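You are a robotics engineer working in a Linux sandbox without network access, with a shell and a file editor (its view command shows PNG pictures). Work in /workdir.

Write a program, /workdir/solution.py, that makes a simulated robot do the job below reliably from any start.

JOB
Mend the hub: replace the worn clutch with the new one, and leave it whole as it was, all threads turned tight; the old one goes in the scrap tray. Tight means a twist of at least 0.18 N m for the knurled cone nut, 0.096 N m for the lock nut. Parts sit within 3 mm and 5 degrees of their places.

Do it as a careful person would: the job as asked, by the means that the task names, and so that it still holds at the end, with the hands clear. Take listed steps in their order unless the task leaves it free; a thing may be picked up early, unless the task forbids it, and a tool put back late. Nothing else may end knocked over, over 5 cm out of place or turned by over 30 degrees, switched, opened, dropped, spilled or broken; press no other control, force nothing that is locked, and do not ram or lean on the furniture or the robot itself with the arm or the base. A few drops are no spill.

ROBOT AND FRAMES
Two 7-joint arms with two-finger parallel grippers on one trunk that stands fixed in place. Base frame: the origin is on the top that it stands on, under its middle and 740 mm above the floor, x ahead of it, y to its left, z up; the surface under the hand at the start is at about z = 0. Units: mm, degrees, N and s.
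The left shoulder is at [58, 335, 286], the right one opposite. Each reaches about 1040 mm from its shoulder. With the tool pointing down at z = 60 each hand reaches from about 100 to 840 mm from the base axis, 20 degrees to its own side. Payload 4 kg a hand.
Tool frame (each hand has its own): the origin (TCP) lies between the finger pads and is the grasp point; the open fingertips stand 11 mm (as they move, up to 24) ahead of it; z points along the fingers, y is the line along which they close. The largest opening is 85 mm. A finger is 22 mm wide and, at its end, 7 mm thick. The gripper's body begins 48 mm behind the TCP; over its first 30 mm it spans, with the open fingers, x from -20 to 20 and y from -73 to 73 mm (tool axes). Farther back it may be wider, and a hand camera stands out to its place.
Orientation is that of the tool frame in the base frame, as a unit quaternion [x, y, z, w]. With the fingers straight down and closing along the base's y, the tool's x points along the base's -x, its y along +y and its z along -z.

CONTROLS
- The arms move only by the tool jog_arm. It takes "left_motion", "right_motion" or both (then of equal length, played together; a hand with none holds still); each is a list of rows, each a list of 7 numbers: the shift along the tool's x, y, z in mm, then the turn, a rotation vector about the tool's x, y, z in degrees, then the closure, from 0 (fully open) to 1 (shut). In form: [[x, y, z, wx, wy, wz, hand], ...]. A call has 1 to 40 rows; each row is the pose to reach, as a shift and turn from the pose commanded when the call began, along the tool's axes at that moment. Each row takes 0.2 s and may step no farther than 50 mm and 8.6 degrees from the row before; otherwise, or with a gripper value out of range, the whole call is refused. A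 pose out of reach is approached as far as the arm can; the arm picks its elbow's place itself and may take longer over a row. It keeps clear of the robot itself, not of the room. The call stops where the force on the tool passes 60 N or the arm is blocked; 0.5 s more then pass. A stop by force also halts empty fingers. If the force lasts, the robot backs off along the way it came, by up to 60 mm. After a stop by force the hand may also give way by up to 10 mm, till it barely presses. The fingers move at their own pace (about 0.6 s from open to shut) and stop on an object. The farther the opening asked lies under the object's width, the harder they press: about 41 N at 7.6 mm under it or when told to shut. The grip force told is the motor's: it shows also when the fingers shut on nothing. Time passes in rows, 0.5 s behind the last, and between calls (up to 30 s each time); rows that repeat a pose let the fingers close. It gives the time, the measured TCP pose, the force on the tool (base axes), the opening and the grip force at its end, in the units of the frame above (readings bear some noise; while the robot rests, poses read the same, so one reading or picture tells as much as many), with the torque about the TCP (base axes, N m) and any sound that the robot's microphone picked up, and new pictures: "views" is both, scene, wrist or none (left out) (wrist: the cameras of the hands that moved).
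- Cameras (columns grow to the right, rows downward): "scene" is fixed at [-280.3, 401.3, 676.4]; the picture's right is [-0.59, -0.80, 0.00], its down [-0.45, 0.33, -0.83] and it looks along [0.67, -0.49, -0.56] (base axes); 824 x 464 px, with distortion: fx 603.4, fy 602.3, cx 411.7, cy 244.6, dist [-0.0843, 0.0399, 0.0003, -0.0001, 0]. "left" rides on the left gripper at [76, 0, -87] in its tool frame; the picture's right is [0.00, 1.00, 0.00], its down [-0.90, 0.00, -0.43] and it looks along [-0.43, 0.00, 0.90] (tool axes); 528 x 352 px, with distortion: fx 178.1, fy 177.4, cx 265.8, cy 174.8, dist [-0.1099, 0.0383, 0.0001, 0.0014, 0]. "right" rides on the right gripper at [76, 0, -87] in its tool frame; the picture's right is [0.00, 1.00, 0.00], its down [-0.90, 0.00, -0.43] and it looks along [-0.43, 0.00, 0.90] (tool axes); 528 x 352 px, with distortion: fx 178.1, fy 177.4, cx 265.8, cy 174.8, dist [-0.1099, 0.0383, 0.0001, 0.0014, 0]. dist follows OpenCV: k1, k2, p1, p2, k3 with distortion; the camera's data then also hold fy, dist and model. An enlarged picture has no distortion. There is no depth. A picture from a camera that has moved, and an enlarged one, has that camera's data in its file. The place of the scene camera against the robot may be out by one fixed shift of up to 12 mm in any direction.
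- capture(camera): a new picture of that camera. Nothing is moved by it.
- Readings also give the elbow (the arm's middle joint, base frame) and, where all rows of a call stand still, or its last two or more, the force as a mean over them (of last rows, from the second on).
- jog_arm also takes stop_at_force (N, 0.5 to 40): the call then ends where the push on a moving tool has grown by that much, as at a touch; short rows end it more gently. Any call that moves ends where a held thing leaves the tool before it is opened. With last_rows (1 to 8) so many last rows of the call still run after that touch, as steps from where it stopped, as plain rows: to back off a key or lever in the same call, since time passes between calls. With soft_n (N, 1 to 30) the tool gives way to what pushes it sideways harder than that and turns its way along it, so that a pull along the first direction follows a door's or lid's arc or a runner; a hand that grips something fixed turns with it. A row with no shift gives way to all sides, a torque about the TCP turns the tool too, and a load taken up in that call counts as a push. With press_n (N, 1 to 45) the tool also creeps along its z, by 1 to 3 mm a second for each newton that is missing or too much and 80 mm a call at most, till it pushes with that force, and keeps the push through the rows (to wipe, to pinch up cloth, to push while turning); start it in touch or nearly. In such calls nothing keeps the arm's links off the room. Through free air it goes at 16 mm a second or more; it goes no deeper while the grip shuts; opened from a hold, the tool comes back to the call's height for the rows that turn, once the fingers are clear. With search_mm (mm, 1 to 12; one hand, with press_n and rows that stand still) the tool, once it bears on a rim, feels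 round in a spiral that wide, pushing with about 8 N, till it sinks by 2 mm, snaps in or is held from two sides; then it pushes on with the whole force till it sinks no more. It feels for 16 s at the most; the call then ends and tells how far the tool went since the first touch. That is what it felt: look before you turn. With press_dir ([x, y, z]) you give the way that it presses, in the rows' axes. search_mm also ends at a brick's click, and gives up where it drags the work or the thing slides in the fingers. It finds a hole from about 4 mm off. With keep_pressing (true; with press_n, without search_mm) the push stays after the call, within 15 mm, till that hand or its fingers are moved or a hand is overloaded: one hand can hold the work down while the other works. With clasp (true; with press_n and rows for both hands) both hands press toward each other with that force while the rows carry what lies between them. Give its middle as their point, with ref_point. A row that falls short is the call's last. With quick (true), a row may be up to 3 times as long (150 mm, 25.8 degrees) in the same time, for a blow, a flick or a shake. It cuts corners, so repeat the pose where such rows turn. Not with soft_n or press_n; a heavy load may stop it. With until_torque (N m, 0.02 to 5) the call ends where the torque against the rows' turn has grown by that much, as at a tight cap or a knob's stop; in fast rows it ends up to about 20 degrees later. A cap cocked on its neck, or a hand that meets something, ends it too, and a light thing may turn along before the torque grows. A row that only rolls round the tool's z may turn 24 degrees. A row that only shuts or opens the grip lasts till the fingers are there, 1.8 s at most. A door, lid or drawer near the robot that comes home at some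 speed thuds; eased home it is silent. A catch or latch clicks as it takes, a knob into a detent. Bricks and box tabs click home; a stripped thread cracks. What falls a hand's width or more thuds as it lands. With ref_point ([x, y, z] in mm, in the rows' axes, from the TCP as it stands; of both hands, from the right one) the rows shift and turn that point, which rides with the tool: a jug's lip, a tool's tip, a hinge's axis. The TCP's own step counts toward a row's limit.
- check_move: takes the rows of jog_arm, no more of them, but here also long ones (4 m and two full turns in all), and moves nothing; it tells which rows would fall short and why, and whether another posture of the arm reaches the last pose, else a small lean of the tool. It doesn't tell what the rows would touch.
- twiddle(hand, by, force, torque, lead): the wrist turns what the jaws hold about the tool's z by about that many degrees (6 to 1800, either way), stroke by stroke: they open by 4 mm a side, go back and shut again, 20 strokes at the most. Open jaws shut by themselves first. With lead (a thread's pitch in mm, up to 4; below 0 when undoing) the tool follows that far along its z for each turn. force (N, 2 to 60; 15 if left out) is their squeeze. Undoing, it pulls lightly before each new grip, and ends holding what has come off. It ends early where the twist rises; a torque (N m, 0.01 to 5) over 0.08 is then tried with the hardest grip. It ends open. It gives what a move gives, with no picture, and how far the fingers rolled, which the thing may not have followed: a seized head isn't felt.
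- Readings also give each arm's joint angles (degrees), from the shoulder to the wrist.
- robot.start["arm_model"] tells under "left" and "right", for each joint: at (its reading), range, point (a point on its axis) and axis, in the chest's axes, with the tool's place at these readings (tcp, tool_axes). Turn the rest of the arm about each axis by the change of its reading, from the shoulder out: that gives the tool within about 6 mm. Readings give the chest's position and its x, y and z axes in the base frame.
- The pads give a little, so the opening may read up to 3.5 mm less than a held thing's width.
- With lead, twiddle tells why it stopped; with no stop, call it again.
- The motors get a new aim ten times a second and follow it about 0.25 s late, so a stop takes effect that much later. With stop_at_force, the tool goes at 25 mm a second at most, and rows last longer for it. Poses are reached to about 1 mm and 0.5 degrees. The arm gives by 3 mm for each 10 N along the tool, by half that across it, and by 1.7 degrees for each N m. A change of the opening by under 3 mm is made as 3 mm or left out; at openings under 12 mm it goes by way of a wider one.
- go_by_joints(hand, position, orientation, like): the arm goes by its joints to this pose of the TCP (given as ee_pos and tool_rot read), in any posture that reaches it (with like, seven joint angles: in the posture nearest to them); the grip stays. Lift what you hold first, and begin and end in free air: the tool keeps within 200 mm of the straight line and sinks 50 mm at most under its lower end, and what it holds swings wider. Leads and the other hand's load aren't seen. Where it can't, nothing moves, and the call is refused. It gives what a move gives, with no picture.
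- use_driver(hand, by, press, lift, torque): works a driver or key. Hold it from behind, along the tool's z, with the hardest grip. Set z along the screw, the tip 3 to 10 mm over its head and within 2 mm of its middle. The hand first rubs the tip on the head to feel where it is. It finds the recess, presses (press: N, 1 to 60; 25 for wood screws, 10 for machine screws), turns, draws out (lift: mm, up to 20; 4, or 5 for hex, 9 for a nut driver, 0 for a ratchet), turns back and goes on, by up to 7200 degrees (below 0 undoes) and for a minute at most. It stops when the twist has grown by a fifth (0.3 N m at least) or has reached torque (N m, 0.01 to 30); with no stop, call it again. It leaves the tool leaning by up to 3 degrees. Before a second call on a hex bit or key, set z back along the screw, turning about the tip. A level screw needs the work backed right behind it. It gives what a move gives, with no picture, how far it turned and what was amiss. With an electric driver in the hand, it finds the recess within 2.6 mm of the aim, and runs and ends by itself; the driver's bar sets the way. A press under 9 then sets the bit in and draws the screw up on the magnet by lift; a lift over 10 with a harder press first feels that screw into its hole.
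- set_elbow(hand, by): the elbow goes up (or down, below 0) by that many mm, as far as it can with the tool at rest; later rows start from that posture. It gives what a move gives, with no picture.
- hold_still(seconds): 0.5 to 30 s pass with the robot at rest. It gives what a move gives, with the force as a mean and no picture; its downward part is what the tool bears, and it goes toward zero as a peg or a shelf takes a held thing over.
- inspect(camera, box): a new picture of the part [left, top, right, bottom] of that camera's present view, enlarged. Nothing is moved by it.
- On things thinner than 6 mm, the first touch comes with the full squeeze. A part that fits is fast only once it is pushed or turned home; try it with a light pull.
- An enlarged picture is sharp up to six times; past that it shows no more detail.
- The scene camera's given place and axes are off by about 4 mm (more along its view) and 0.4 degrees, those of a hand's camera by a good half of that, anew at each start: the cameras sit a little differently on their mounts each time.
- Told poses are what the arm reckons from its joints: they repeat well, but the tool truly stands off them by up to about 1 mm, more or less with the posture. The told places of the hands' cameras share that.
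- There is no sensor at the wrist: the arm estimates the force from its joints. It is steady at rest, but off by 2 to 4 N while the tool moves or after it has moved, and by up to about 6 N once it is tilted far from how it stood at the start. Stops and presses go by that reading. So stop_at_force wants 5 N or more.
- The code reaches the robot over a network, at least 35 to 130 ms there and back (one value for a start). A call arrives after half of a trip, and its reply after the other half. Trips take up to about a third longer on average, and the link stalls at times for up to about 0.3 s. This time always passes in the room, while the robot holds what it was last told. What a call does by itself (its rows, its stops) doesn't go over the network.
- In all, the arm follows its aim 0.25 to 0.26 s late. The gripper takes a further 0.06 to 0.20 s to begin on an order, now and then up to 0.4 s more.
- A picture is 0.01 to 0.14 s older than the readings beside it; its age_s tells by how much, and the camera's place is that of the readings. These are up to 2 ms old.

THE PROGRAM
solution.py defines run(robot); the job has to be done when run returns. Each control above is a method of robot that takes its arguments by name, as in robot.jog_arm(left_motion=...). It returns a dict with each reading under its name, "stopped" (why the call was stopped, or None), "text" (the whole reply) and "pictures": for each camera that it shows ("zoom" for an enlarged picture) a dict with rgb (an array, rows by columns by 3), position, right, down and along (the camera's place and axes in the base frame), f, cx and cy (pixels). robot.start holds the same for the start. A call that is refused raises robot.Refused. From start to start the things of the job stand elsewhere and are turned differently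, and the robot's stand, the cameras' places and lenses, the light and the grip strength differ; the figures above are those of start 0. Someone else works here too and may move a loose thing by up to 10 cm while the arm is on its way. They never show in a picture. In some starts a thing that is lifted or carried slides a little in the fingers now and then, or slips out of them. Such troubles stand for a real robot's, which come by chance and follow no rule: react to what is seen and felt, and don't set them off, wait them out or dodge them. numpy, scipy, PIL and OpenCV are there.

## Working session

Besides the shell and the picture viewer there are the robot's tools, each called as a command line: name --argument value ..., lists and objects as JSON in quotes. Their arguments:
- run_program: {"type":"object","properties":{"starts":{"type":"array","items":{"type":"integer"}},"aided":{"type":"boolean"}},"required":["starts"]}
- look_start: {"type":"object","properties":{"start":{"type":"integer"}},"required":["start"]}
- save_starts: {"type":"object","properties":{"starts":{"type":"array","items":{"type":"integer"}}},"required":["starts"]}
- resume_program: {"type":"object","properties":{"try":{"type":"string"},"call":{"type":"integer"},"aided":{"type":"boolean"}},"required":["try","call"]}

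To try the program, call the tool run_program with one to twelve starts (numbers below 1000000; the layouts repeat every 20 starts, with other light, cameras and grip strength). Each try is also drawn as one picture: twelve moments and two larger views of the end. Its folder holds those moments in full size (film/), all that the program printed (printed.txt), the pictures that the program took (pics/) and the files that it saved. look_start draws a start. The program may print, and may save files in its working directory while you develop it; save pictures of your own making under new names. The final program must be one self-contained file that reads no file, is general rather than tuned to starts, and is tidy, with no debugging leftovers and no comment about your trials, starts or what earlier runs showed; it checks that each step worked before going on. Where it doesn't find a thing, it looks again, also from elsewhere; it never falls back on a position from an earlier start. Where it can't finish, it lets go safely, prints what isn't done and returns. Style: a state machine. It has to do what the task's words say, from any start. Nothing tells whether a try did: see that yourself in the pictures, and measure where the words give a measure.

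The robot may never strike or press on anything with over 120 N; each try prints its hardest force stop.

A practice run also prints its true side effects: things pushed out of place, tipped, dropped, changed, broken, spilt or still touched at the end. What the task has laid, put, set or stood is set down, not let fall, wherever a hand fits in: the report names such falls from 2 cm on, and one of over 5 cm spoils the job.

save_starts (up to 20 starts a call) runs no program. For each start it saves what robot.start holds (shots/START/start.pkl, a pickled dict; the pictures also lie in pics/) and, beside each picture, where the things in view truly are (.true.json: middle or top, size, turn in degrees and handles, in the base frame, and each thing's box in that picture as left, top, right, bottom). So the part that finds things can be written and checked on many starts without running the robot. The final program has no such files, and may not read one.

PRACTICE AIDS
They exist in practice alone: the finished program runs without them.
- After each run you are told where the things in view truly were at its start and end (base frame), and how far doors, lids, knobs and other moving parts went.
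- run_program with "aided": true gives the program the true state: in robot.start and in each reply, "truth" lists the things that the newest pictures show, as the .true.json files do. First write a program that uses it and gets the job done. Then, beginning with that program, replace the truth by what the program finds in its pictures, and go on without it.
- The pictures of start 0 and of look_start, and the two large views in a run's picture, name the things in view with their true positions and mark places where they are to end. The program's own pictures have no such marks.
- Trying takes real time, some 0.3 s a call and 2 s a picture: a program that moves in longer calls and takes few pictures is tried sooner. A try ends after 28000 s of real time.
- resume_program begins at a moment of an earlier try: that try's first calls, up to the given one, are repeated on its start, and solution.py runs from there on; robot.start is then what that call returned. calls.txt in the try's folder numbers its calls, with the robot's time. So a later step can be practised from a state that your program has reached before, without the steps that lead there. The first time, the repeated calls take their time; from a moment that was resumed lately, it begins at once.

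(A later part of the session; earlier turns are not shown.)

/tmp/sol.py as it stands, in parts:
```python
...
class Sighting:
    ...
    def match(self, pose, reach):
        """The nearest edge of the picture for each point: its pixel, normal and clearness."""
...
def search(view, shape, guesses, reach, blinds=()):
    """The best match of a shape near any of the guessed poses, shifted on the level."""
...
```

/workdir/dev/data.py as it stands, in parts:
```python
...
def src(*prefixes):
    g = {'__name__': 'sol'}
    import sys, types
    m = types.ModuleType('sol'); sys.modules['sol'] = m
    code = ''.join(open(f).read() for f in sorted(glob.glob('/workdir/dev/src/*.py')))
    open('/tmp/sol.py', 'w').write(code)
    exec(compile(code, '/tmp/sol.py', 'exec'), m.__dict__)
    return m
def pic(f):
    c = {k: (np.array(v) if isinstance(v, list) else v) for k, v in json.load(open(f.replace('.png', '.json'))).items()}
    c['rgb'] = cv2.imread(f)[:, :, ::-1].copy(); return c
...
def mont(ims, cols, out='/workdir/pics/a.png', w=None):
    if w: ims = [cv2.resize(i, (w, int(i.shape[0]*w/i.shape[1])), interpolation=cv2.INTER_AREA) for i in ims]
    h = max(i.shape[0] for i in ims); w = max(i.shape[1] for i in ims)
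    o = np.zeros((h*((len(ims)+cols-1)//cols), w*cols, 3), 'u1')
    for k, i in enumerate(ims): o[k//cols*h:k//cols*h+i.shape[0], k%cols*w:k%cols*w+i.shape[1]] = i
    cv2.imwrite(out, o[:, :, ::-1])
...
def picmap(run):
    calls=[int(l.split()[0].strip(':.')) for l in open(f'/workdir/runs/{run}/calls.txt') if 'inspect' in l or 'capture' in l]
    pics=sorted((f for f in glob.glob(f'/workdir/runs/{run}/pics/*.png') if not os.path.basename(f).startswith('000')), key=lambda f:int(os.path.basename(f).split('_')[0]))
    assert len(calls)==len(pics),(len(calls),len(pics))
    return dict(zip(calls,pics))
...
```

```bash
cd /workdir; cat > dev/sum.sh <<'E'
#!/bin/bash
# compact story of a run: states, injections, slips, losses, identifications
for r in "$@"; do echo "== $r"; python3 - $r <<'P'
import sys,re
out=[];last=None;best=None
def flush():
    global best
    if best: out.append(best[1]); best=None
state=None
for l in open(sys.argv[1]+'/log.txt'):
    l=l.rstrip()
    m=re.match(r'STATE (\w+) #(\d+)',l)
    if m:
        flush(); state=m[1]
        if state!='recover': out.append(state[:7]+'#'+m[2])
    elif 'INJECT' in l: out.append('[inj '+l.split('drop ')[1]+']')
    elif 'left the tool' in l: out.append('[SLIP '+re.search(r'p=\[.*?\]',l)[0].replace('  ',' ')+']')
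    elif l.startswith('TROUBLE') and 'left the fingers' not in l: out.append('!'+l.split(' ',2)[2]+'!')
    elif 'LOST' in l: out.append('\n  '+re.sub(r'\s+',' ',l))
    elif 'SEE' in l and state=='search_for':
        m=re.search(r'#(\d+) SEE (.*) \w+ m=([\d.-]+) (\[.*?\]) (tilt=\d+)',l); k=m[1]
        if best and best[2]!=k: flush()
        if not best or float(m[3])>best[0]: best=(float(m[3]),f"<#{k} {m[3]} {m[5][5:]}>",k)
    elif 'Traceback' in l or 'REFUSED' in l: out.append(l)
flush()
s=' '.join(out); s=re.sub(r'(\w+#\d+ (![^!]*!) )(\w+#\d+ \2 )+',r'\1... ',s); print(s)
P
done
E
chmod +x dev/sum.sh; dev/sum.sh runs/016_start{33,37,31,26}; grep -ho "ez=[0-9]*" runs/016_start*/log.txt | sort -t= -k2 -n | head -3
cat >> dev/hooks.py <<'E'
_print = print
def print(*a, **k):
    if k or str(a[0]).startswith(('The hub', 'Not done', 'EXC', "Can't")): _print(*a, **k)
E
```

```text
== runs/016_start33
survey#0 find_hu#15 measure#20 find_tr#36 search_#43 <#48 0.21 107> <#52 0.24 90> <#56 0.55 0> unscrew#56 take_of#76 set_dow#88 unscrew#99 take_of#118 set_dow#130 take_of#141 set_dow#151 take_of#161 set_dow#171 take_of#181 scrap#191 pick_up#204 put_on#217 pick_up#230 put_on#243 [inj shell 3] search_#249 
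   LOST shell near [284. 124.9 0. ] truth ([260.0, -49.0, 30.0], 90, 36.0) <#257 0.11 90> <#279 0.14 90> <#283 0.25 90> <#287 0.26 90> <#291 0.25 90> <#295 0.13 90> <#299 0.34 90> pick_up#299 search_#306 
   LOST shell near [598.1 17. 30.5] truth ([260.0, -49.0, 30.0], 90, 36.0) <#314 0.13 90> <#336 0.14 0> <#340 0.22 90> <#344 0.22 90> <#348 0.18 90> <#352 0.29 90> <#356 0.22 90> <#379 0.23 90> <#383 0.24 90> <#390 0.14 0> <#394 0.34 90> pick_up#394 search_#400 
   LOST shell near [ 506.9 -121. 30.5] truth ([260.0, -49.0, 30.0], 90, 36.0) <#410 0.18 90> <#435 0.30 90> pick_up#435 search_#441 
   LOST shell near [499.5 115.6 29.8] truth ([260.0, -49.0, 30.0], 90, 36.0) <#449 0.25 90> <#471 0.20 90> <#475 0.15 0> <#479 0.33 90> pick_up#479 search_#485 
   LOST shell near [615.8 19.8 30.5] truth ([260.0, -49.0, 30.0], 90, 36.0) <#493 0.17 90> <#515 0.14 0> <#519 0.18 90> <#523 0.14 180> <#527 0.21 90> <#531 0.35 90> pick_up#531 search_#537 
   LOST shell near [ 506.4 -121.4 30.5] truth ([260.0, -49.0, 30.0], 90, 36.0) <#547 0.18 90> <#575 0.29 90> <#579 0.15 180> <#583 0.22 90> <#589 0.12 90> <#595 0.25 90> <#617 0.14 90> <#622 0.23 90> <#626 0.16 90> <#630 0.32 90> pick_up#630 search_#637 
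   LOST shell near [ 514.8 -119.9 30.5] truth ([260.0, -49.0, 30.0], 90, 36.0) <#647 0.18 90> <#675 0.22 90> <#679 0.14 180> <#683 0.21 90> <#687 0.23 90> <#691 0.16 90> <#713 0.14 90> <#718 0.19 90> <#722 0.12 0> <#726 0.32 90> pick_up#726 search_#732 
   LOST shell near [ 514.8 -120. 30.5] truth ([260.0, -49.0, 30.0], 90, 36.0) <#742 0.18 90> <#767 0.16 90> <#771 0.20 90> <#775 0.23 90> <#779 0.14 0> <#786 0.11 90> <#812 0.13 90> <#817 0.31 90> pick_up#817 search_#824 
   LOST shell near [ 514.9 -119.9 30.5] truth ([260.0, -49.0, 30.0], 90, 36.0) <#834 0.16 90> <#862 0.29 90> <#866 0.13 180> <#870 0.21 90> <#876 0.11 90> <#882 0.26 90> <#904 0.14 90> <#909 0.32 90> pick_up#909 search_#916 
   LOST shell near [ 514.9 -120.2 30.5] truth ([260.0, -49.0, 30.0], 90, 36.0) <#926 0.18 90> <#954 0.16 90> <#958 0.25 90> <#962 0.23 90> <#966 0.13 180> <#972 0.14 90> <#995 0.13 90> <#1000 0.32 90> pick_up#1000 search_#1006 
   LOST shell near [ 515.2 -120.2 30.5] truth ([260.0, -49.0, 30.0], 90, 36.0) <#1016 0.18 90> <#1044 0.29 90> <#1048 0.13 0> <#1052 0.22 90> <#1056 0.26 90> <#1060 0.15 90> <#1082 0.14 90> <#1087 0.14 90> <#1091 0.19 90> <#1095 0.31 90> pick_up#1095 search_#1102 
   LOST shell near [ 533.7 -117.3 30.5] truth ([260.0, -49.0, 30.0], 90, 36.0) <#1112 0.33 90> pick_up#1112 !the hand can't get at the shell! ... give_up#1226
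== runs/016_start37
survey#0 find_hu#15 measure#20 find_tr#36 search_#43 <#48 0.20 0> <#55 0.20 0> <#61 0.50 0> unscrew#61 take_of#81 set_dow#92 unscrew#103 take_of#122 set_dow#133 [inj cone nut 0] take_of#139 set_dow#149 take_of#160 set_dow#171 take_of#181 set_dow#192 take_of#202 scrap#212 [inj worn clutch 5] search_#221 
   LOST worn clutch near [ 271.1 -212.8 0. ] truth ([229.0, -219.0, 12.0], 0, 96.0) <#231 0.22 107> <#253 0.19 107> <#257 0.71 0> pick_up#257 scrap#269 [inj worn clutch 4] search_#275 
   LOST worn clutch near [ 290.2 -282.7 0. ] truth ([293.0, -283.0, 16.0], 0, 48.0) <#285 0.76 0> pick_up#285 put_on#304 pick_up#317 put_on#329 pick_up#342 put_on#355 pick_up#368 put_on#381 screw_o#395 pick_up#428 put_on#441 screw_o#455 check#482
== runs/016_start31
survey#0 find_hu#15 measure#20 find_tr#36 search_#43 <#48 0.50 0> unscrew#48 take_of#68 set_dow#79 [inj lock nut 3] search_#85 
   LOST lock nut near [236.8 211.5 0. ] truth ([200.0, 179.0, 10.0], 90, -30.0) <#93 0.12 90> <#115 0.24 90> <#119 0.87 90> unscrew#119 take_of#138 set_dow#149 take_of#160 set_dow#171 take_of#181 set_dow#192 [inj shell 15] take_of#197 !the shell isn't on the hub! search_#208 
   LOST shell near [249.3 110.1 0. ] truth ([281.0, 158.0, 31.0], 90, -61.0) <#216 0.18 90> <#238 0.17 90> <#242 0.22 90> <#246 0.47 90> take_of#246 scrap#256 [inj worn clutch 7] search_#261 
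   LOST worn clutch near [ 195.4 -191.1 0. ] truth ([241.0, -133.0, 16.0], 90, 139.0) <#269 0.22 90> <#291 0.46 90> pick_up#291 scrap#305 !the hand can't get to the scrap tray! ... give_up#407 set_dow#409
== runs/016_start26
survey#0 find_hu#15 measure#20 find_tr#36 search_#43 <#48 0.49 0> unscrew#48 take_of#67 set_dow#78 [inj lock nut 2] search_#84 
   LOST lock nut near [330.1 10.2 0. ] truth ([299.0, 70.0, 10.0], 90, -160.0) <#92 0.05 90> <#114 0.41 90> unscrew#114 take_of#133 set_dow#144 take_of#155 set_dow#165 take_of#175 [SLIP p=[209.9 99.9 242.1]] take_of#189 [SLIP p=[210.7 99.9 152. ]] take_of#202 set_dow#212 take_of#222 scrap#232 pick_up#245 put_on#261 pick_up#274 [SLIP p=[331. 199. 113.3]] search_#291 
   LOST shell near [331.2 199.5 0. ] truth ([330.0, 198.0, 37.0], 0, -52.0) <#299 0.64 0> pick_up#299 put_on#311 [inj shell 2] take_of#317 !the shell isn't on the hub! search_#327 
   LOST shell near [230.1 116.9 0. ] truth ([427.0, 146.0, 37.0], 180, -110.0) <#352 0.25 90> <#356 0.14 90> <#361 0.08 90> <#366 0.24 90> <#371 0.08 90> <#376 0.28 90> <#398 0.26 90> <#405 0.22 90> <#410 0.09 90> <#414 0.08 90> <#419 0.24 90> <#423 0.27 90> <#457 0.23 90> <#464 0.16 90> <#469 0.08 90> <#474 0.24 90> <#481 0.08 90> give_up#481
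ez=423
ez=423
ez=425
```

```bash
cd /workdir; grep -B3 "left the tool" runs/016_start26/log.txt | cut -c1-170; grep -h ODD runs/016_start33/log.txt | sed -n 2,3p; grep -h ODD runs/016_start26/log.txt | tail -3; grep -A14 "STATE scrap" runs/016_start33/log.txt | grep -E "TRAY|STATE|TOUCH" | cut -c1-150; grep -E "TRAY" runs/016_start3[37]/log.txt
cat > dev/x2.py <<'E'
import sys; sys.path.insert(0,'dev')
from data import *
S=src()
ims=[]
for run,calls in (('016_start31',(246,119,291)),('016_start26',(114,))):
    M=picmap(run)
    for c in calls: ims.append(pic(M[c])['rgb'])
M=picmap('016_start33'); ims+=[pic(M[c])['rgb'] for c in sorted(M) if 257<c<279][:2]
mont(ims,3)
E
python3 dev/x2.py
```

```text
   #182 SEE shell hub m=0.52 [210.5  99.8  73.6] tilt=0 az=0 err=[ 0.5 -0.2 -0.4] ttilt=0 tyaw=-90.0 
  #183 jog4 t=357 p=[210.1  99.5 124.4] yaw=10 ln=-0.1 F=[ 2 -1  1] w=63.1 g=0 q3567=[-3, 2, 48, -62] ez=644 
  #185 jog1 t=360 p=[210.2  99.8 124.7] yaw=10 ln=-0.1 F=[3 0 1] w=44.4 g=31 q3567=[-3, 2, 48, -62] ez=644 
  #186 jog26 t=365 p=[209.9  99.9 242.1] yaw=10 ln=-0.1 F=[2 0 0] w=35.1 g=0 q3567=[-4, 1, 67, -62] ez=673 heard: thud | stopped in row 24 : the held thing left the tool;
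--
   #195 SEE shell hub m=0.52 [210.7 100.2  73.4] tilt=0 az=0 err=[ 0.7  0.2 -0.6] ttilt=0 tyaw=-98.0 
  #196 jog4 t=373 p=[211.   99.4 124.2] yaw=10 ln=-0.1 F=[2 0 2] w=63.1 g=0 q3567=[-3, 2, 48, -62] ez=644 
  #198 jog1 t=376 p=[211.   99.7 124.5] yaw=10 ln=-0.1 F=[2 1 2] w=44.0 g=30 q3567=[-3, 2, 48, -62] ez=644 
  #199 jog26 t=377 p=[210.7  99.9 152. ] yaw=10 ln=-0.1 F=[3 0 2] w=35.1 g=0 q3567=[-4, 2, 52, -62] ez=653 stopped in row 6 : the held thing left the tool; the commanded 
--
  #283 jog2 t=492 p=[330.9 198.2 117.1] yaw=50 ln=0.1 F=[ 2 -1  2] w=62.9 g=0 q3567=[-2, 1, 63, -14] ez=568 
  #285 jog7 t=495 p=[330.8 198.3  86.7] yaw=50 ln=0.2 F=[2 0 2] w=62.9 g=0 q3567=[-2, 1, 59, -14] ez=556 
  #287 jog1 t=497 p=[330.7 198.3  87.5] yaw=50 ln=0.1 F=[1 0 2] w=44.4 g=33 q3567=[-2, 1, 60, -14] ez=556 
  #288 jog6 t=499 p=[331.  199.  113.3] yaw=50 ln=0.2 F=[ 2 -1  0] w=34.9 g=0 q3567=[-2, 1, 63, -14] ez=566 stopped in row 6 : the held thing left the tool; the commanded
   ODD shell 7 [[300, 310], [390, 110], [500, 110], [510, -50], [360, 290], [610, -40], [380, -80], [260, 220]]
   ODD shell 11 [[260, 220], [310, 300], [520, 110], [380, 230], [520, 60], [630, -40], [120, 280], [490, -60]]
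   ODD shell 11 [[490, -240], [190, 160], [60, 270], [190, 60], [110, 300], [240, 160], [440, 290], [240, 40]]
   ODD shell 11 [[490, -240], [200, 170], [110, 300], [60, 270], [190, 50], [240, 40], [-50, 50], [410, -280]]
   ODD shell 11 [[490, -240], [190, 160], [60, 270], [50, 540], [410, -280], [120, 300], [240, 160], [190, 40]]
STATE scrap #191 t=381 stack=0 held=worn clutch
   TRAY True [295. 215.   0.] err=[ 0. -1.]
STATE pick_up #204 t=396 stack=0 held=None
runs/016_start33/log.txt:   TRAY True [292.5 215.    0. ] err=[-2.5 -1. ]
runs/016_start33/log.txt:   TRAY True [295. 215.   0.] err=[ 0. -1.]
runs/016_start37/log.txt:   TRAY True [ 290.  -282.5    0. ] err=[0.  1.5]
```

View /workdir/pics/a.png

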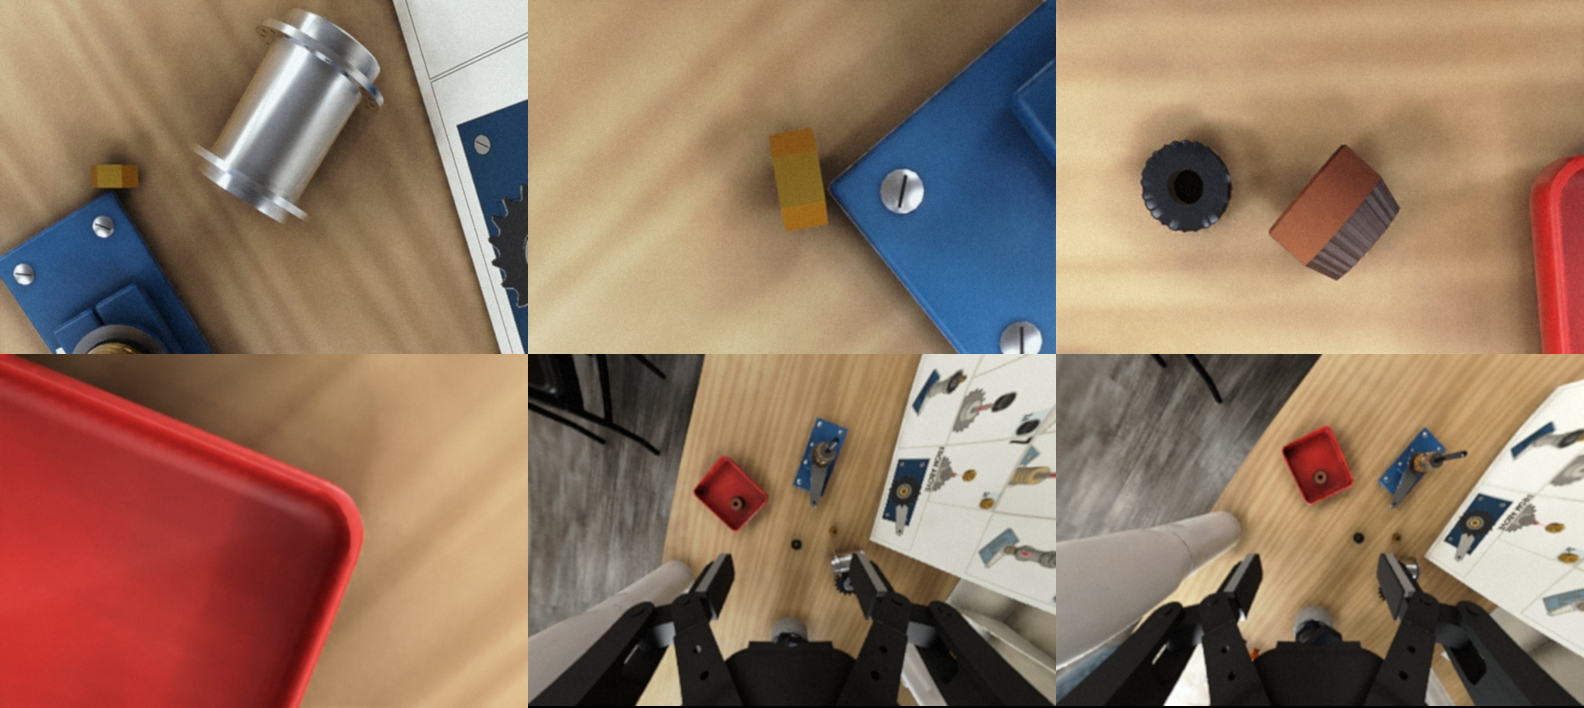

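```bash
cd /workdir && wc -l dev/src/*.py dev/hooks.py && cat dev/build.sh
```

```text
  117 dev/src/00_head.py
   98 dev/src/10_view.py
  203 dev/src/20_fit.py
  111 dev/src/25_parts.py
   64 dev/src/30_table.py
  208 dev/src/40_arm.py
  256 dev/src/50_bench.py
  467 dev/src/60_job.py
  110 dev/hooks.py
 1634 total
#!/bin/bash
# build.sh            -> clean solution.py ; build.sh dev ["python to set _CFG"] -> with hooks
cd /workdir; cat dev/src/*.py > solution.py
[ "$1" = dev ] && python3 - "$2" >> solution.py <<'P'
import sys; print(open('dev/hooks.py').read().replace('#CFG', sys.argv[1]))
P
python3 -c "import ast;ast.parse(open('solution.py').read())"; python3 -m pyflakes solution.py 2>/dev/null; wc -l solution.py
```

```bash
cd /workdir && cat dev/src/00_head.py dev/src/10_view.py dev/src/20_fit.py
```

```text
"""Mend the coaster hub: swap its worn clutch for the new one and scrap the old.

The job is a state machine (class Job). Lengths are in mm, angles in degrees, forces in N.
"""
from contextlib import suppress
from dataclasses import dataclass
from itertools import product

import cv2
import numpy as np
from scipy import ndimage
from scipy.optimize import least_squares
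from scipy.spatial.transform import Rotation

UP = np.array([0.0, 0.0, 1.0])


class Trouble(Exception):
    """A step went wrong; the job may still go on."""


# ---------------------------------------------------------------- geometry

def wrap(angle, period=360.0):
    return (angle + period / 2) % period - period / 2


def heading(angle):
    angle = np.radians(angle)
    return np.stack([np.cos(angle), np.sin(angle), 0 * angle], -1)


def unit(vectors):
    return vectors / np.maximum(np.linalg.norm(vectors, axis=-1, keepdims=True), 1e-9)


def bearing(vector):
    return np.degrees(np.arctan2(vector[1], vector[0]))


def angle_between(a, b):
    return float(np.degrees(np.arccos(np.clip(unit(a) @ unit(b), -1, 1))))


def turn(rotvec):
    return Rotation.from_rotvec(np.array(rotvec, float), degrees=True).as_matrix()


def rotvec_of(matrix):
    return Rotation.from_matrix(matrix).as_rotvec(degrees=True)


def at(xy, z):
    return np.array([xy[0], xy[1], z], float)


def distance(a, b):
    """The distance between two places as seen from above."""
    return float(np.hypot(a[0] - b[0], a[1] - b[1]))


def pointing_down(yaw, lean=0.0):
    """Tool axes with the camera toward `yaw` and the wrist leaning away from it by `lean`."""
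    return np.column_stack([heading(yaw), heading(yaw - 90), -UP]) @ turn([0, lean, 0])


def yaw_of(tool):
    return bearing(tool[:, 1]) + 90


@dataclass
class Pose:
    """A frame: its origin and its axes as columns."""
    pos: np.ndarray
    rot: np.ndarray

    def __mul__(self, inner):
        return Pose(self.pos + self.rot @ inner.pos, self.rot @ inner.rot)

    def inverse(self):
        return Pose(-self.rot.T @ self.pos, self.rot.T)

    def place(self, points):
        return self.pos + np.asarray(points, float) @ self.rot.T

    def shifted(self, shift):
        return Pose(self.pos + shift, self.rot)

    def varied(self, change):
        """Shifted and turned in its own axes by six numbers."""
        return self * Pose(np.array(change[:3], float), turn(change[3:]))

    @property
    def axis(self):
        return self.rot[:, 2]

    @property
    def spin(self):
        return bearing(self.rot[:, 0])

    @property
    def tilt(self):
        return angle_between(self.axis, UP)

    @property
    def on_end(self):
        return abs(self.axis[2]) > 0.95

    def near(self, other, shift, angle):
        return (np.linalg.norm(self.pos - other.pos) < shift
                and np.linalg.norm(rotvec_of(self.rot.T @ other.rot)) < angle)


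def upright(xy, z=0.0, spin=0.0):
    return Pose(at(xy, z), turn([0, 0, spin]))


# ---------------------------------------------------------------- pictures

class View:
    """A picture with its camera. `mount` corrects the told place of the camera."""

    def __init__(self, picture, mount=None):
        self.rgb = np.asarray(picture["rgb"])
        self.size = np.array(self.rgb.shape[1::-1])
        self.focal = np.array([picture["f"], picture.get("fy", picture["f"])])
        self.centre = np.array([picture["cx"], picture["cy"]])
        self.dist = picture.get("dist")
        axes = np.column_stack([picture["right"], picture["down"], picture["along"]])
        self.told = Pose(np.array(picture["position"], float), Rotation.from_matrix(axes).as_matrix())
        self.pose = self.told if mount is None else self.told * mount
        self.covered = np.zeros(self.rgb.shape[:2], np.uint8)
        self.tensors = {}

    def pixels(self, points):
        """Where points of the base frame show; far outside the picture if they don't."""
        return self.project((np.asarray(points, float) - self.pose.pos) @ self.pose.rot)

    def project(self, local):
        flat = local[..., :2] / np.maximum(local[..., 2:], 1.0)
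        if self.dist is not None:
            k1, k2, p1, p2, k3 = self.dist
            flat = np.clip(flat, -4, 4)
            x, y = flat[..., 0], flat[..., 1]
            r2 = x * x + y * y
            gain = 1 + r2 * (k1 + r2 * (k2 + r2 * k3))
            flat = np.stack([x * gain + 2 * p1 * x * y + p2 * (r2 + 2 * x * x),
                             y * gain + 2 * p2 * x * y + p1 * (r2 + 2 * y * y)], -1)
        return flat * self.focal + self.centre

    def shows(self, points, border=0):
        pixels = self.pixels(points)
        return np.all((pixels >= border) & (pixels <= self.size - 1 - border), axis=-1)

    def read(self, layer, points):
        """A layer of the picture where the points show; zero outside."""
        return sample(layer, self.pixels(points))

    def scale(self, point):
        """Pixels per mm at a point."""
        return self.focal[0] / max((point - self.pose.pos) @ self.pose.axis, 1.0)

    def cover(self, corners):
        """Mark the pixels behind a convex body as of no use."""
        hull = cv2.convexHull(np.clip(self.pixels(corners), -1e4, 1e4).astype(np.int32))
        cv2.fillConvexPoly(self.covered, hull, 1)

    def tensor(self, blur):
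        """Per pixel the squared colour gradient: its size, and its way as a doubled angle."""
        if blur not in self.tensors:
            shade = cv2.GaussianBlur(np.log(self.rgb.astype(np.float32) + 30), (0, 0), blur)
            gx, gy = (cv2.Sobel(shade, cv2.CV_32F, *way) * blur / 8 for way in ((1, 0), (0, 1)))
            self.tensors[blur] = np.dstack([(gx * gx + gy * gy).sum(2), (gx * gx - gy * gy).sum(2),
                                            (2 * gx * gy).sum(2)])
        return self.tensors[blur]


def sample(layer, pixels):
    grid = np.clip(pixels, -1e4, 1e4).astype(np.float32)
    grid = grid.reshape(grid.shape[0], -1, 2)
    values = cv2.remap(layer.astype(np.float32, copy=False), grid, None, cv2.INTER_LINEAR)
    return values.reshape(pixels.shape[:-1] + layer.shape[2:])


def disc(radius):
    reach = int(np.ceil(radius))
    return (np.hypot(*np.mgrid[-reach:reach + 1, -reach:reach + 1]) <= radius).astype(np.uint8)


class Colours:
    """A picture's pixels sorted by colour, judged against the wood of the table in it."""

    def __init__(self, view):
        rgb = cv2.GaussianBlur(view.rgb.astype(np.float32), (0, 0), 0.8) + 6
        red, green, blue = np.log(rgb).transpose(2, 0, 1)
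        self.light = (red + green) / 2
        self.warmth = self.light - blue
        self.redness = red - green
        ground = np.stack(np.meshgrid(np.arange(80, 520, 8.0), np.arange(-400, 300, 8.0), [0.0]), -1)[:, :, 0]
        seen = view.read(np.dstack([self.light, self.warmth, self.redness]), ground)[view.shows(ground)]
        woody = seen[(seen[:, 0] > 4.2) & (seen[:, 1] > 0.25) & (seen[:, 2] < 0.5)]
        light, warmth, redness = np.median(woody, axis=0) if len(woody) > 30 else (5.1, 0.5, 0.2)
        self.light = self.light - light
        self.warmth = self.warmth - warmth
        self.redness = self.redness - redness
        self.wood = ((self.warmth > -0.45 * warmth) & (self.warmth < 0.5) & (self.light > -0.75)
                     & (np.abs(self.redness - 0.3 * self.warmth) < 0.11))
        self.red = (self.redness > 0.45) & (self.warmth < 0.5)
        self.blue = (self.redness < -0.45) & (self.warmth < -0.7)
        self.black = self.light < -0.9
        self.brass = (self.warmth > 0.3) & (self.redness < 0.4)
        around = np.log(cv2.medianBlur(view.rgb, 41).astype(np.float32) + 6)
        self.odd = np.minimum(np.linalg.norm(np.log(rgb) - around, axis=2) / 0.6, 1)


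# ---------------------------------------------------------------- shapes and their edges in pictures

GOOD_MATCH, FAIR_MATCH = 0.3, 0.22


@dataclass(frozen=True)
class Section:
    """A slice of a turned part; `sides` is 6 for a hexagon, more for teeth, 0 if it is round.

    A flat, or a gap between teeth, faces along x.
    """
    bottom: float
    top: float
    radius: float
    taper: float = 0.0
    sides: int = 0

    def radius_at(self, height, angle):
        radius = self.radius + self.taper * (height - self.bottom)
        if not self.sides:
            return radius + 0 * angle
        off = np.abs(wrap(angle, 360 / self.sides))
        if self.sides == 6:
            return radius / np.cos(np.radians(off))
        return radius * np.interp(off * self.sides / 180, [0.0, 0.22, 0.87], [0.835, 0.845, 1.0])

    def rim(self, height):
        count = 12 * self.sides or 12 * round(2 + self.radius / 4)
        angles = (np.arange(count) + 0.5) * 360 / count
        before, after = (self.radius_at(height, a)[:, None] * heading(a) for a in (angles - 0.1, angles + 0.1))
        return (before + after) / 2 + height * UP, unit(after - before)

    def outline(self, eye):
        """The two lines where the sight from `eye` grazes a round section."""
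        cosine = self.radius_at(eye[2], 0.0) / max(np.hypot(eye[0], eye[1]), 1e-6)
        if self.sides or abs(cosine) >= 1:
            return []
        heights = np.arange(self.bottom + 1, self.top - 0.5, 2.0)[:, None]
        outs = [heading(bearing(eye) + side * np.degrees(np.arccos(cosine))) for side in (-1, 1)]
        return [(self.radius_at(heights, 0.0) * out + heights * UP, 0 * heights + unit(UP + self.taper * out))
                for out in outs]


class Shape:
    """A turned part standing on its foot, given by sections of its outside and of its bore."""

    def __init__(self, outside, bore=()):
        self.outside, self.bore = outside, bore
        self.height = max(section.top for section in outside)
        self.radius = max(section.radius for section in outside)
        self.sides = max(section.sides for section in outside)
        self.rims = list({(height, round(section.radius_at(height, 0.0), 1)): section.rim(height)
                          for section in (*outside, *bore) for height in (section.bottom, section.top)}.values())
        self.corners = np.concatenate([points for points, _ in self.rims])
        self.middle = self.height / 2 * UP
        self.size = np.linalg.norm(self.corners - self.middle, axis=1).max()

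    def resting(self, place, rot):
        """The pose with these axes in which it touches the level of `place`, its middle right above."""
        return Pose(place - at(rot @ self.middle, (self.corners @ rot[2]).min()), rot)

    def contains(self, points):
        height, radius = points[..., 2], np.hypot(points[..., 0], points[..., 1])
        angle = np.degrees(np.arctan2(points[..., 1], points[..., 0]))
        inside = np.zeros(height.shape, bool)
        for section in self.outside:
            inside |= ((height >= section.bottom) & (height <= section.top)
                       & (radius < section.radius_at(height, angle) - 0.05))
        for section in self.bore:
            inside &= ((height < section.bottom) | (height > section.top)
                       | (radius > section.radius_at(height, angle) + 0.05))
        return inside

    def hides(self, points, eye):
        steps = np.concatenate([np.arange(0.4, 6, 0.8), np.arange(7, 90, 2.0)])
        return self.contains(points[:, None] + unit(eye - points)[:, None] * steps[:, None]).any(axis=1)

    def edges(self, eye):
        """Points and tangents of the rims and outlines that show from `eye`."""
        lines = self.rims + [line for section in self.outside for line in section.outline(eye)]
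        points, tangents = (np.concatenate(arrays) for arrays in zip(*lines))
        shown = ~self.hides(points, eye)
        return points[shown], tangents[shown]


class Sighting:
    """The edges that a shape should show in a view. `blinds` are other (shape, pose) in the way."""

    def __init__(self, view, shape, pose, blinds=()):
        self.view = view
        points, tangents = shape.edges(pose.inverse().place(view.pose.pos))
        placed = pose.place(points)
        shown = view.shows(placed, 3) & (view.read(view.covered, placed) == 0)
        for other, where in blinds:
            back = where.inverse()
            shown &= ~other.hides(back.place(placed), back.place(view.pose.pos))
        self.points, self.tangents = points[shown], tangents[shown]

    def pixels(self, pose):
        return self.view.pixels(pose.place(self.points))

    def normals(self, pose):
        along = unit(self.view.pixels(pose.place(self.points + 0.1 * self.tangents)) - self.pixels(pose))
        return along[:, ::-1] * [1, -1]

    def response(self, pixels, normals, blur):
        """The gradient across each edge, and how clearly it is an edge of that way (up to 1)."""
        size, first, second = np.moveaxis(sample(self.view.tensor(blur), pixels), -1, 0)
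        nx, ny = normals.T
        aligned = first * (nx * nx - ny * ny) + second * 2 * nx * ny
        return np.sqrt(np.maximum(size + aligned, 0) / 2), aligned / (size + 0.03 ** 2)

    def scores(self, pose, shifts, blur):
        """How well the edges match with the pose shifted by each of `shifts`."""
        if len(self.points) < 12:
            return np.zeros(len(shifts))
        pixels = self.view.pixels(pose.place(self.points) + shifts[:, None])
        return self.response(pixels, self.normals(pose), blur)[1].mean(axis=1)

    def match(self, pose, reach):
        """The nearest edge of the picture for each point: its pixel, normal and clearness."""
        pixels, normals = self.pixels(pose), self.normals(pose)
        offsets = np.arange(-reach - 0.5, reach + 0.6, 0.5)
        across, clear = self.response(pixels + offsets[:, None, None] * normals, normals, 1.0)
        before, middle, after = across[:-2], across[1:-1], across[2:]
        merit = ((middle > before) & (middle >= after)) * np.clip(clear[1:-1], 0, 1)
        best = np.argmax(merit * middle ** 0.3 * np.exp(-(offsets[1:-1, None] / reach) ** 2), axis=0)
        before, middle, after, merit = (a[best, np.arange(len(best))] for a in (before, middle, after, merit))
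        offset = offsets[1:-1][best] + 0.25 * (after - before) / np.maximum(2 * middle - before - after, 1e-9)
        return pixels + np.where(merit > 0, offset, 0)[:, None] * normals, normals, merit


def fit(sightings, poses, spread, reaches=(6, 4, 2.5, 2)):
    """Find the numbers with which `poses(numbers)` puts each sighting's edges on its picture's.

    `spread` is how far each number may be from zero. Gives the numbers and each sighting's match.
    """
    numbers, spread = np.zeros(len(spread)), np.array(spread, float)
    if min(len(sighting.points) for sighting in sightings) < 12:
        return numbers, np.zeros(len(sightings))
    for reach in reaches:
        matches = [sighting.match(pose, reach) for sighting, pose in zip(sightings, poses(numbers))]
        targets, normals, merits = (np.concatenate(arrays) for arrays in zip(*matches))

        def misses(trial):
            pixels = np.concatenate([s.pixels(pose) for s, pose in zip(sightings, poses(trial))])
            return ((pixels - targets) * normals).sum(axis=1)

        miss = misses(numbers)
        slopes = np.column_stack([(misses(numbers + 0.01 * way) - miss) / 0.01 for way in np.eye(len(spread))])
        step = np.zeros(len(spread))
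        for _ in range(6):
            weights = 0.1 * merits / (1 + ((miss + slopes @ step) / (0.35 * reach)) ** 2)
            step = -np.linalg.solve(slopes.T * weights @ slopes + np.diag(spread ** -2),
                                    slopes.T * weights @ miss + numbers * spread ** -2)
        numbers = numbers + step
    agreed = merits * np.exp(-(misses(numbers) / 1.5) ** 2)
    ends = np.cumsum([len(sighting.points) for sighting in sightings])[:-1]
    return numbers, np.array([share.mean() for share in np.split(agreed, ends)])


def spots(reach, step):
    """Level shifts on a grid within a circle."""
    line = np.arange(-np.ceil(reach / step), np.ceil(reach / step) + 1) * step
    grid = np.stack(np.meshgrid(line, line, [0.0]), -1).reshape(-1, 3)
    return grid[np.linalg.norm(grid, axis=1) <= reach + step / 2]


def search(view, shape, guesses, reach, blinds=()):
    """The best match of a shape near any of the guessed poses, shifted on the level."""
    scale = view.scale(guesses[0].pos)
    blur = max(1.0, round(scale * min(1.0, shape.radius / 15)) * 0.5)
    shifts = spots(reach, 1.6 * blur / scale)
    best, best_score = guesses[0], -1.0
    for guess in guesses:
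        sighting = Sighting(view, shape, guess, blinds)
        if shape.sides > 6:
            sighting.points, sighting.tangents = sighting.points[::2], sighting.tangents[::2]
        scores = sighting.scores(guess, shifts, blur)
        if scores.max() > best_score:
            best, best_score = guess.shifted(shifts[scores.argmax()]), scores.max()
    return best, best_score


def spins(shape, pose):
    """The pose turned about its axis in steps, if it stands on an end and has corners."""
    if not (shape.sides and pose.on_end):
        return [pose]
    return [pose.varied([0, 0, 0, 0, 0, 360 / shape.sides * k / 8]) for k in range(-4, 4)]


def refine(view, shape, guess, spread, blinds=(), axes=np.eye(3)):
    """The pose near `guess` that fits best, and its match. `spread`: three shifts, three turns."""
    middle = guess.place(shape.middle)

    def poses(numbers):
        rot = turn(axes @ numbers[3:])
        return [Pose(middle + axes @ numbers[:3] + rot @ (guess.pos - middle), rot @ guess.rot)]

    numbers, match = fit([Sighting(view, shape, guess, blinds)], poses, spread)
    return poses(numbers)[0], float(match[0])
```

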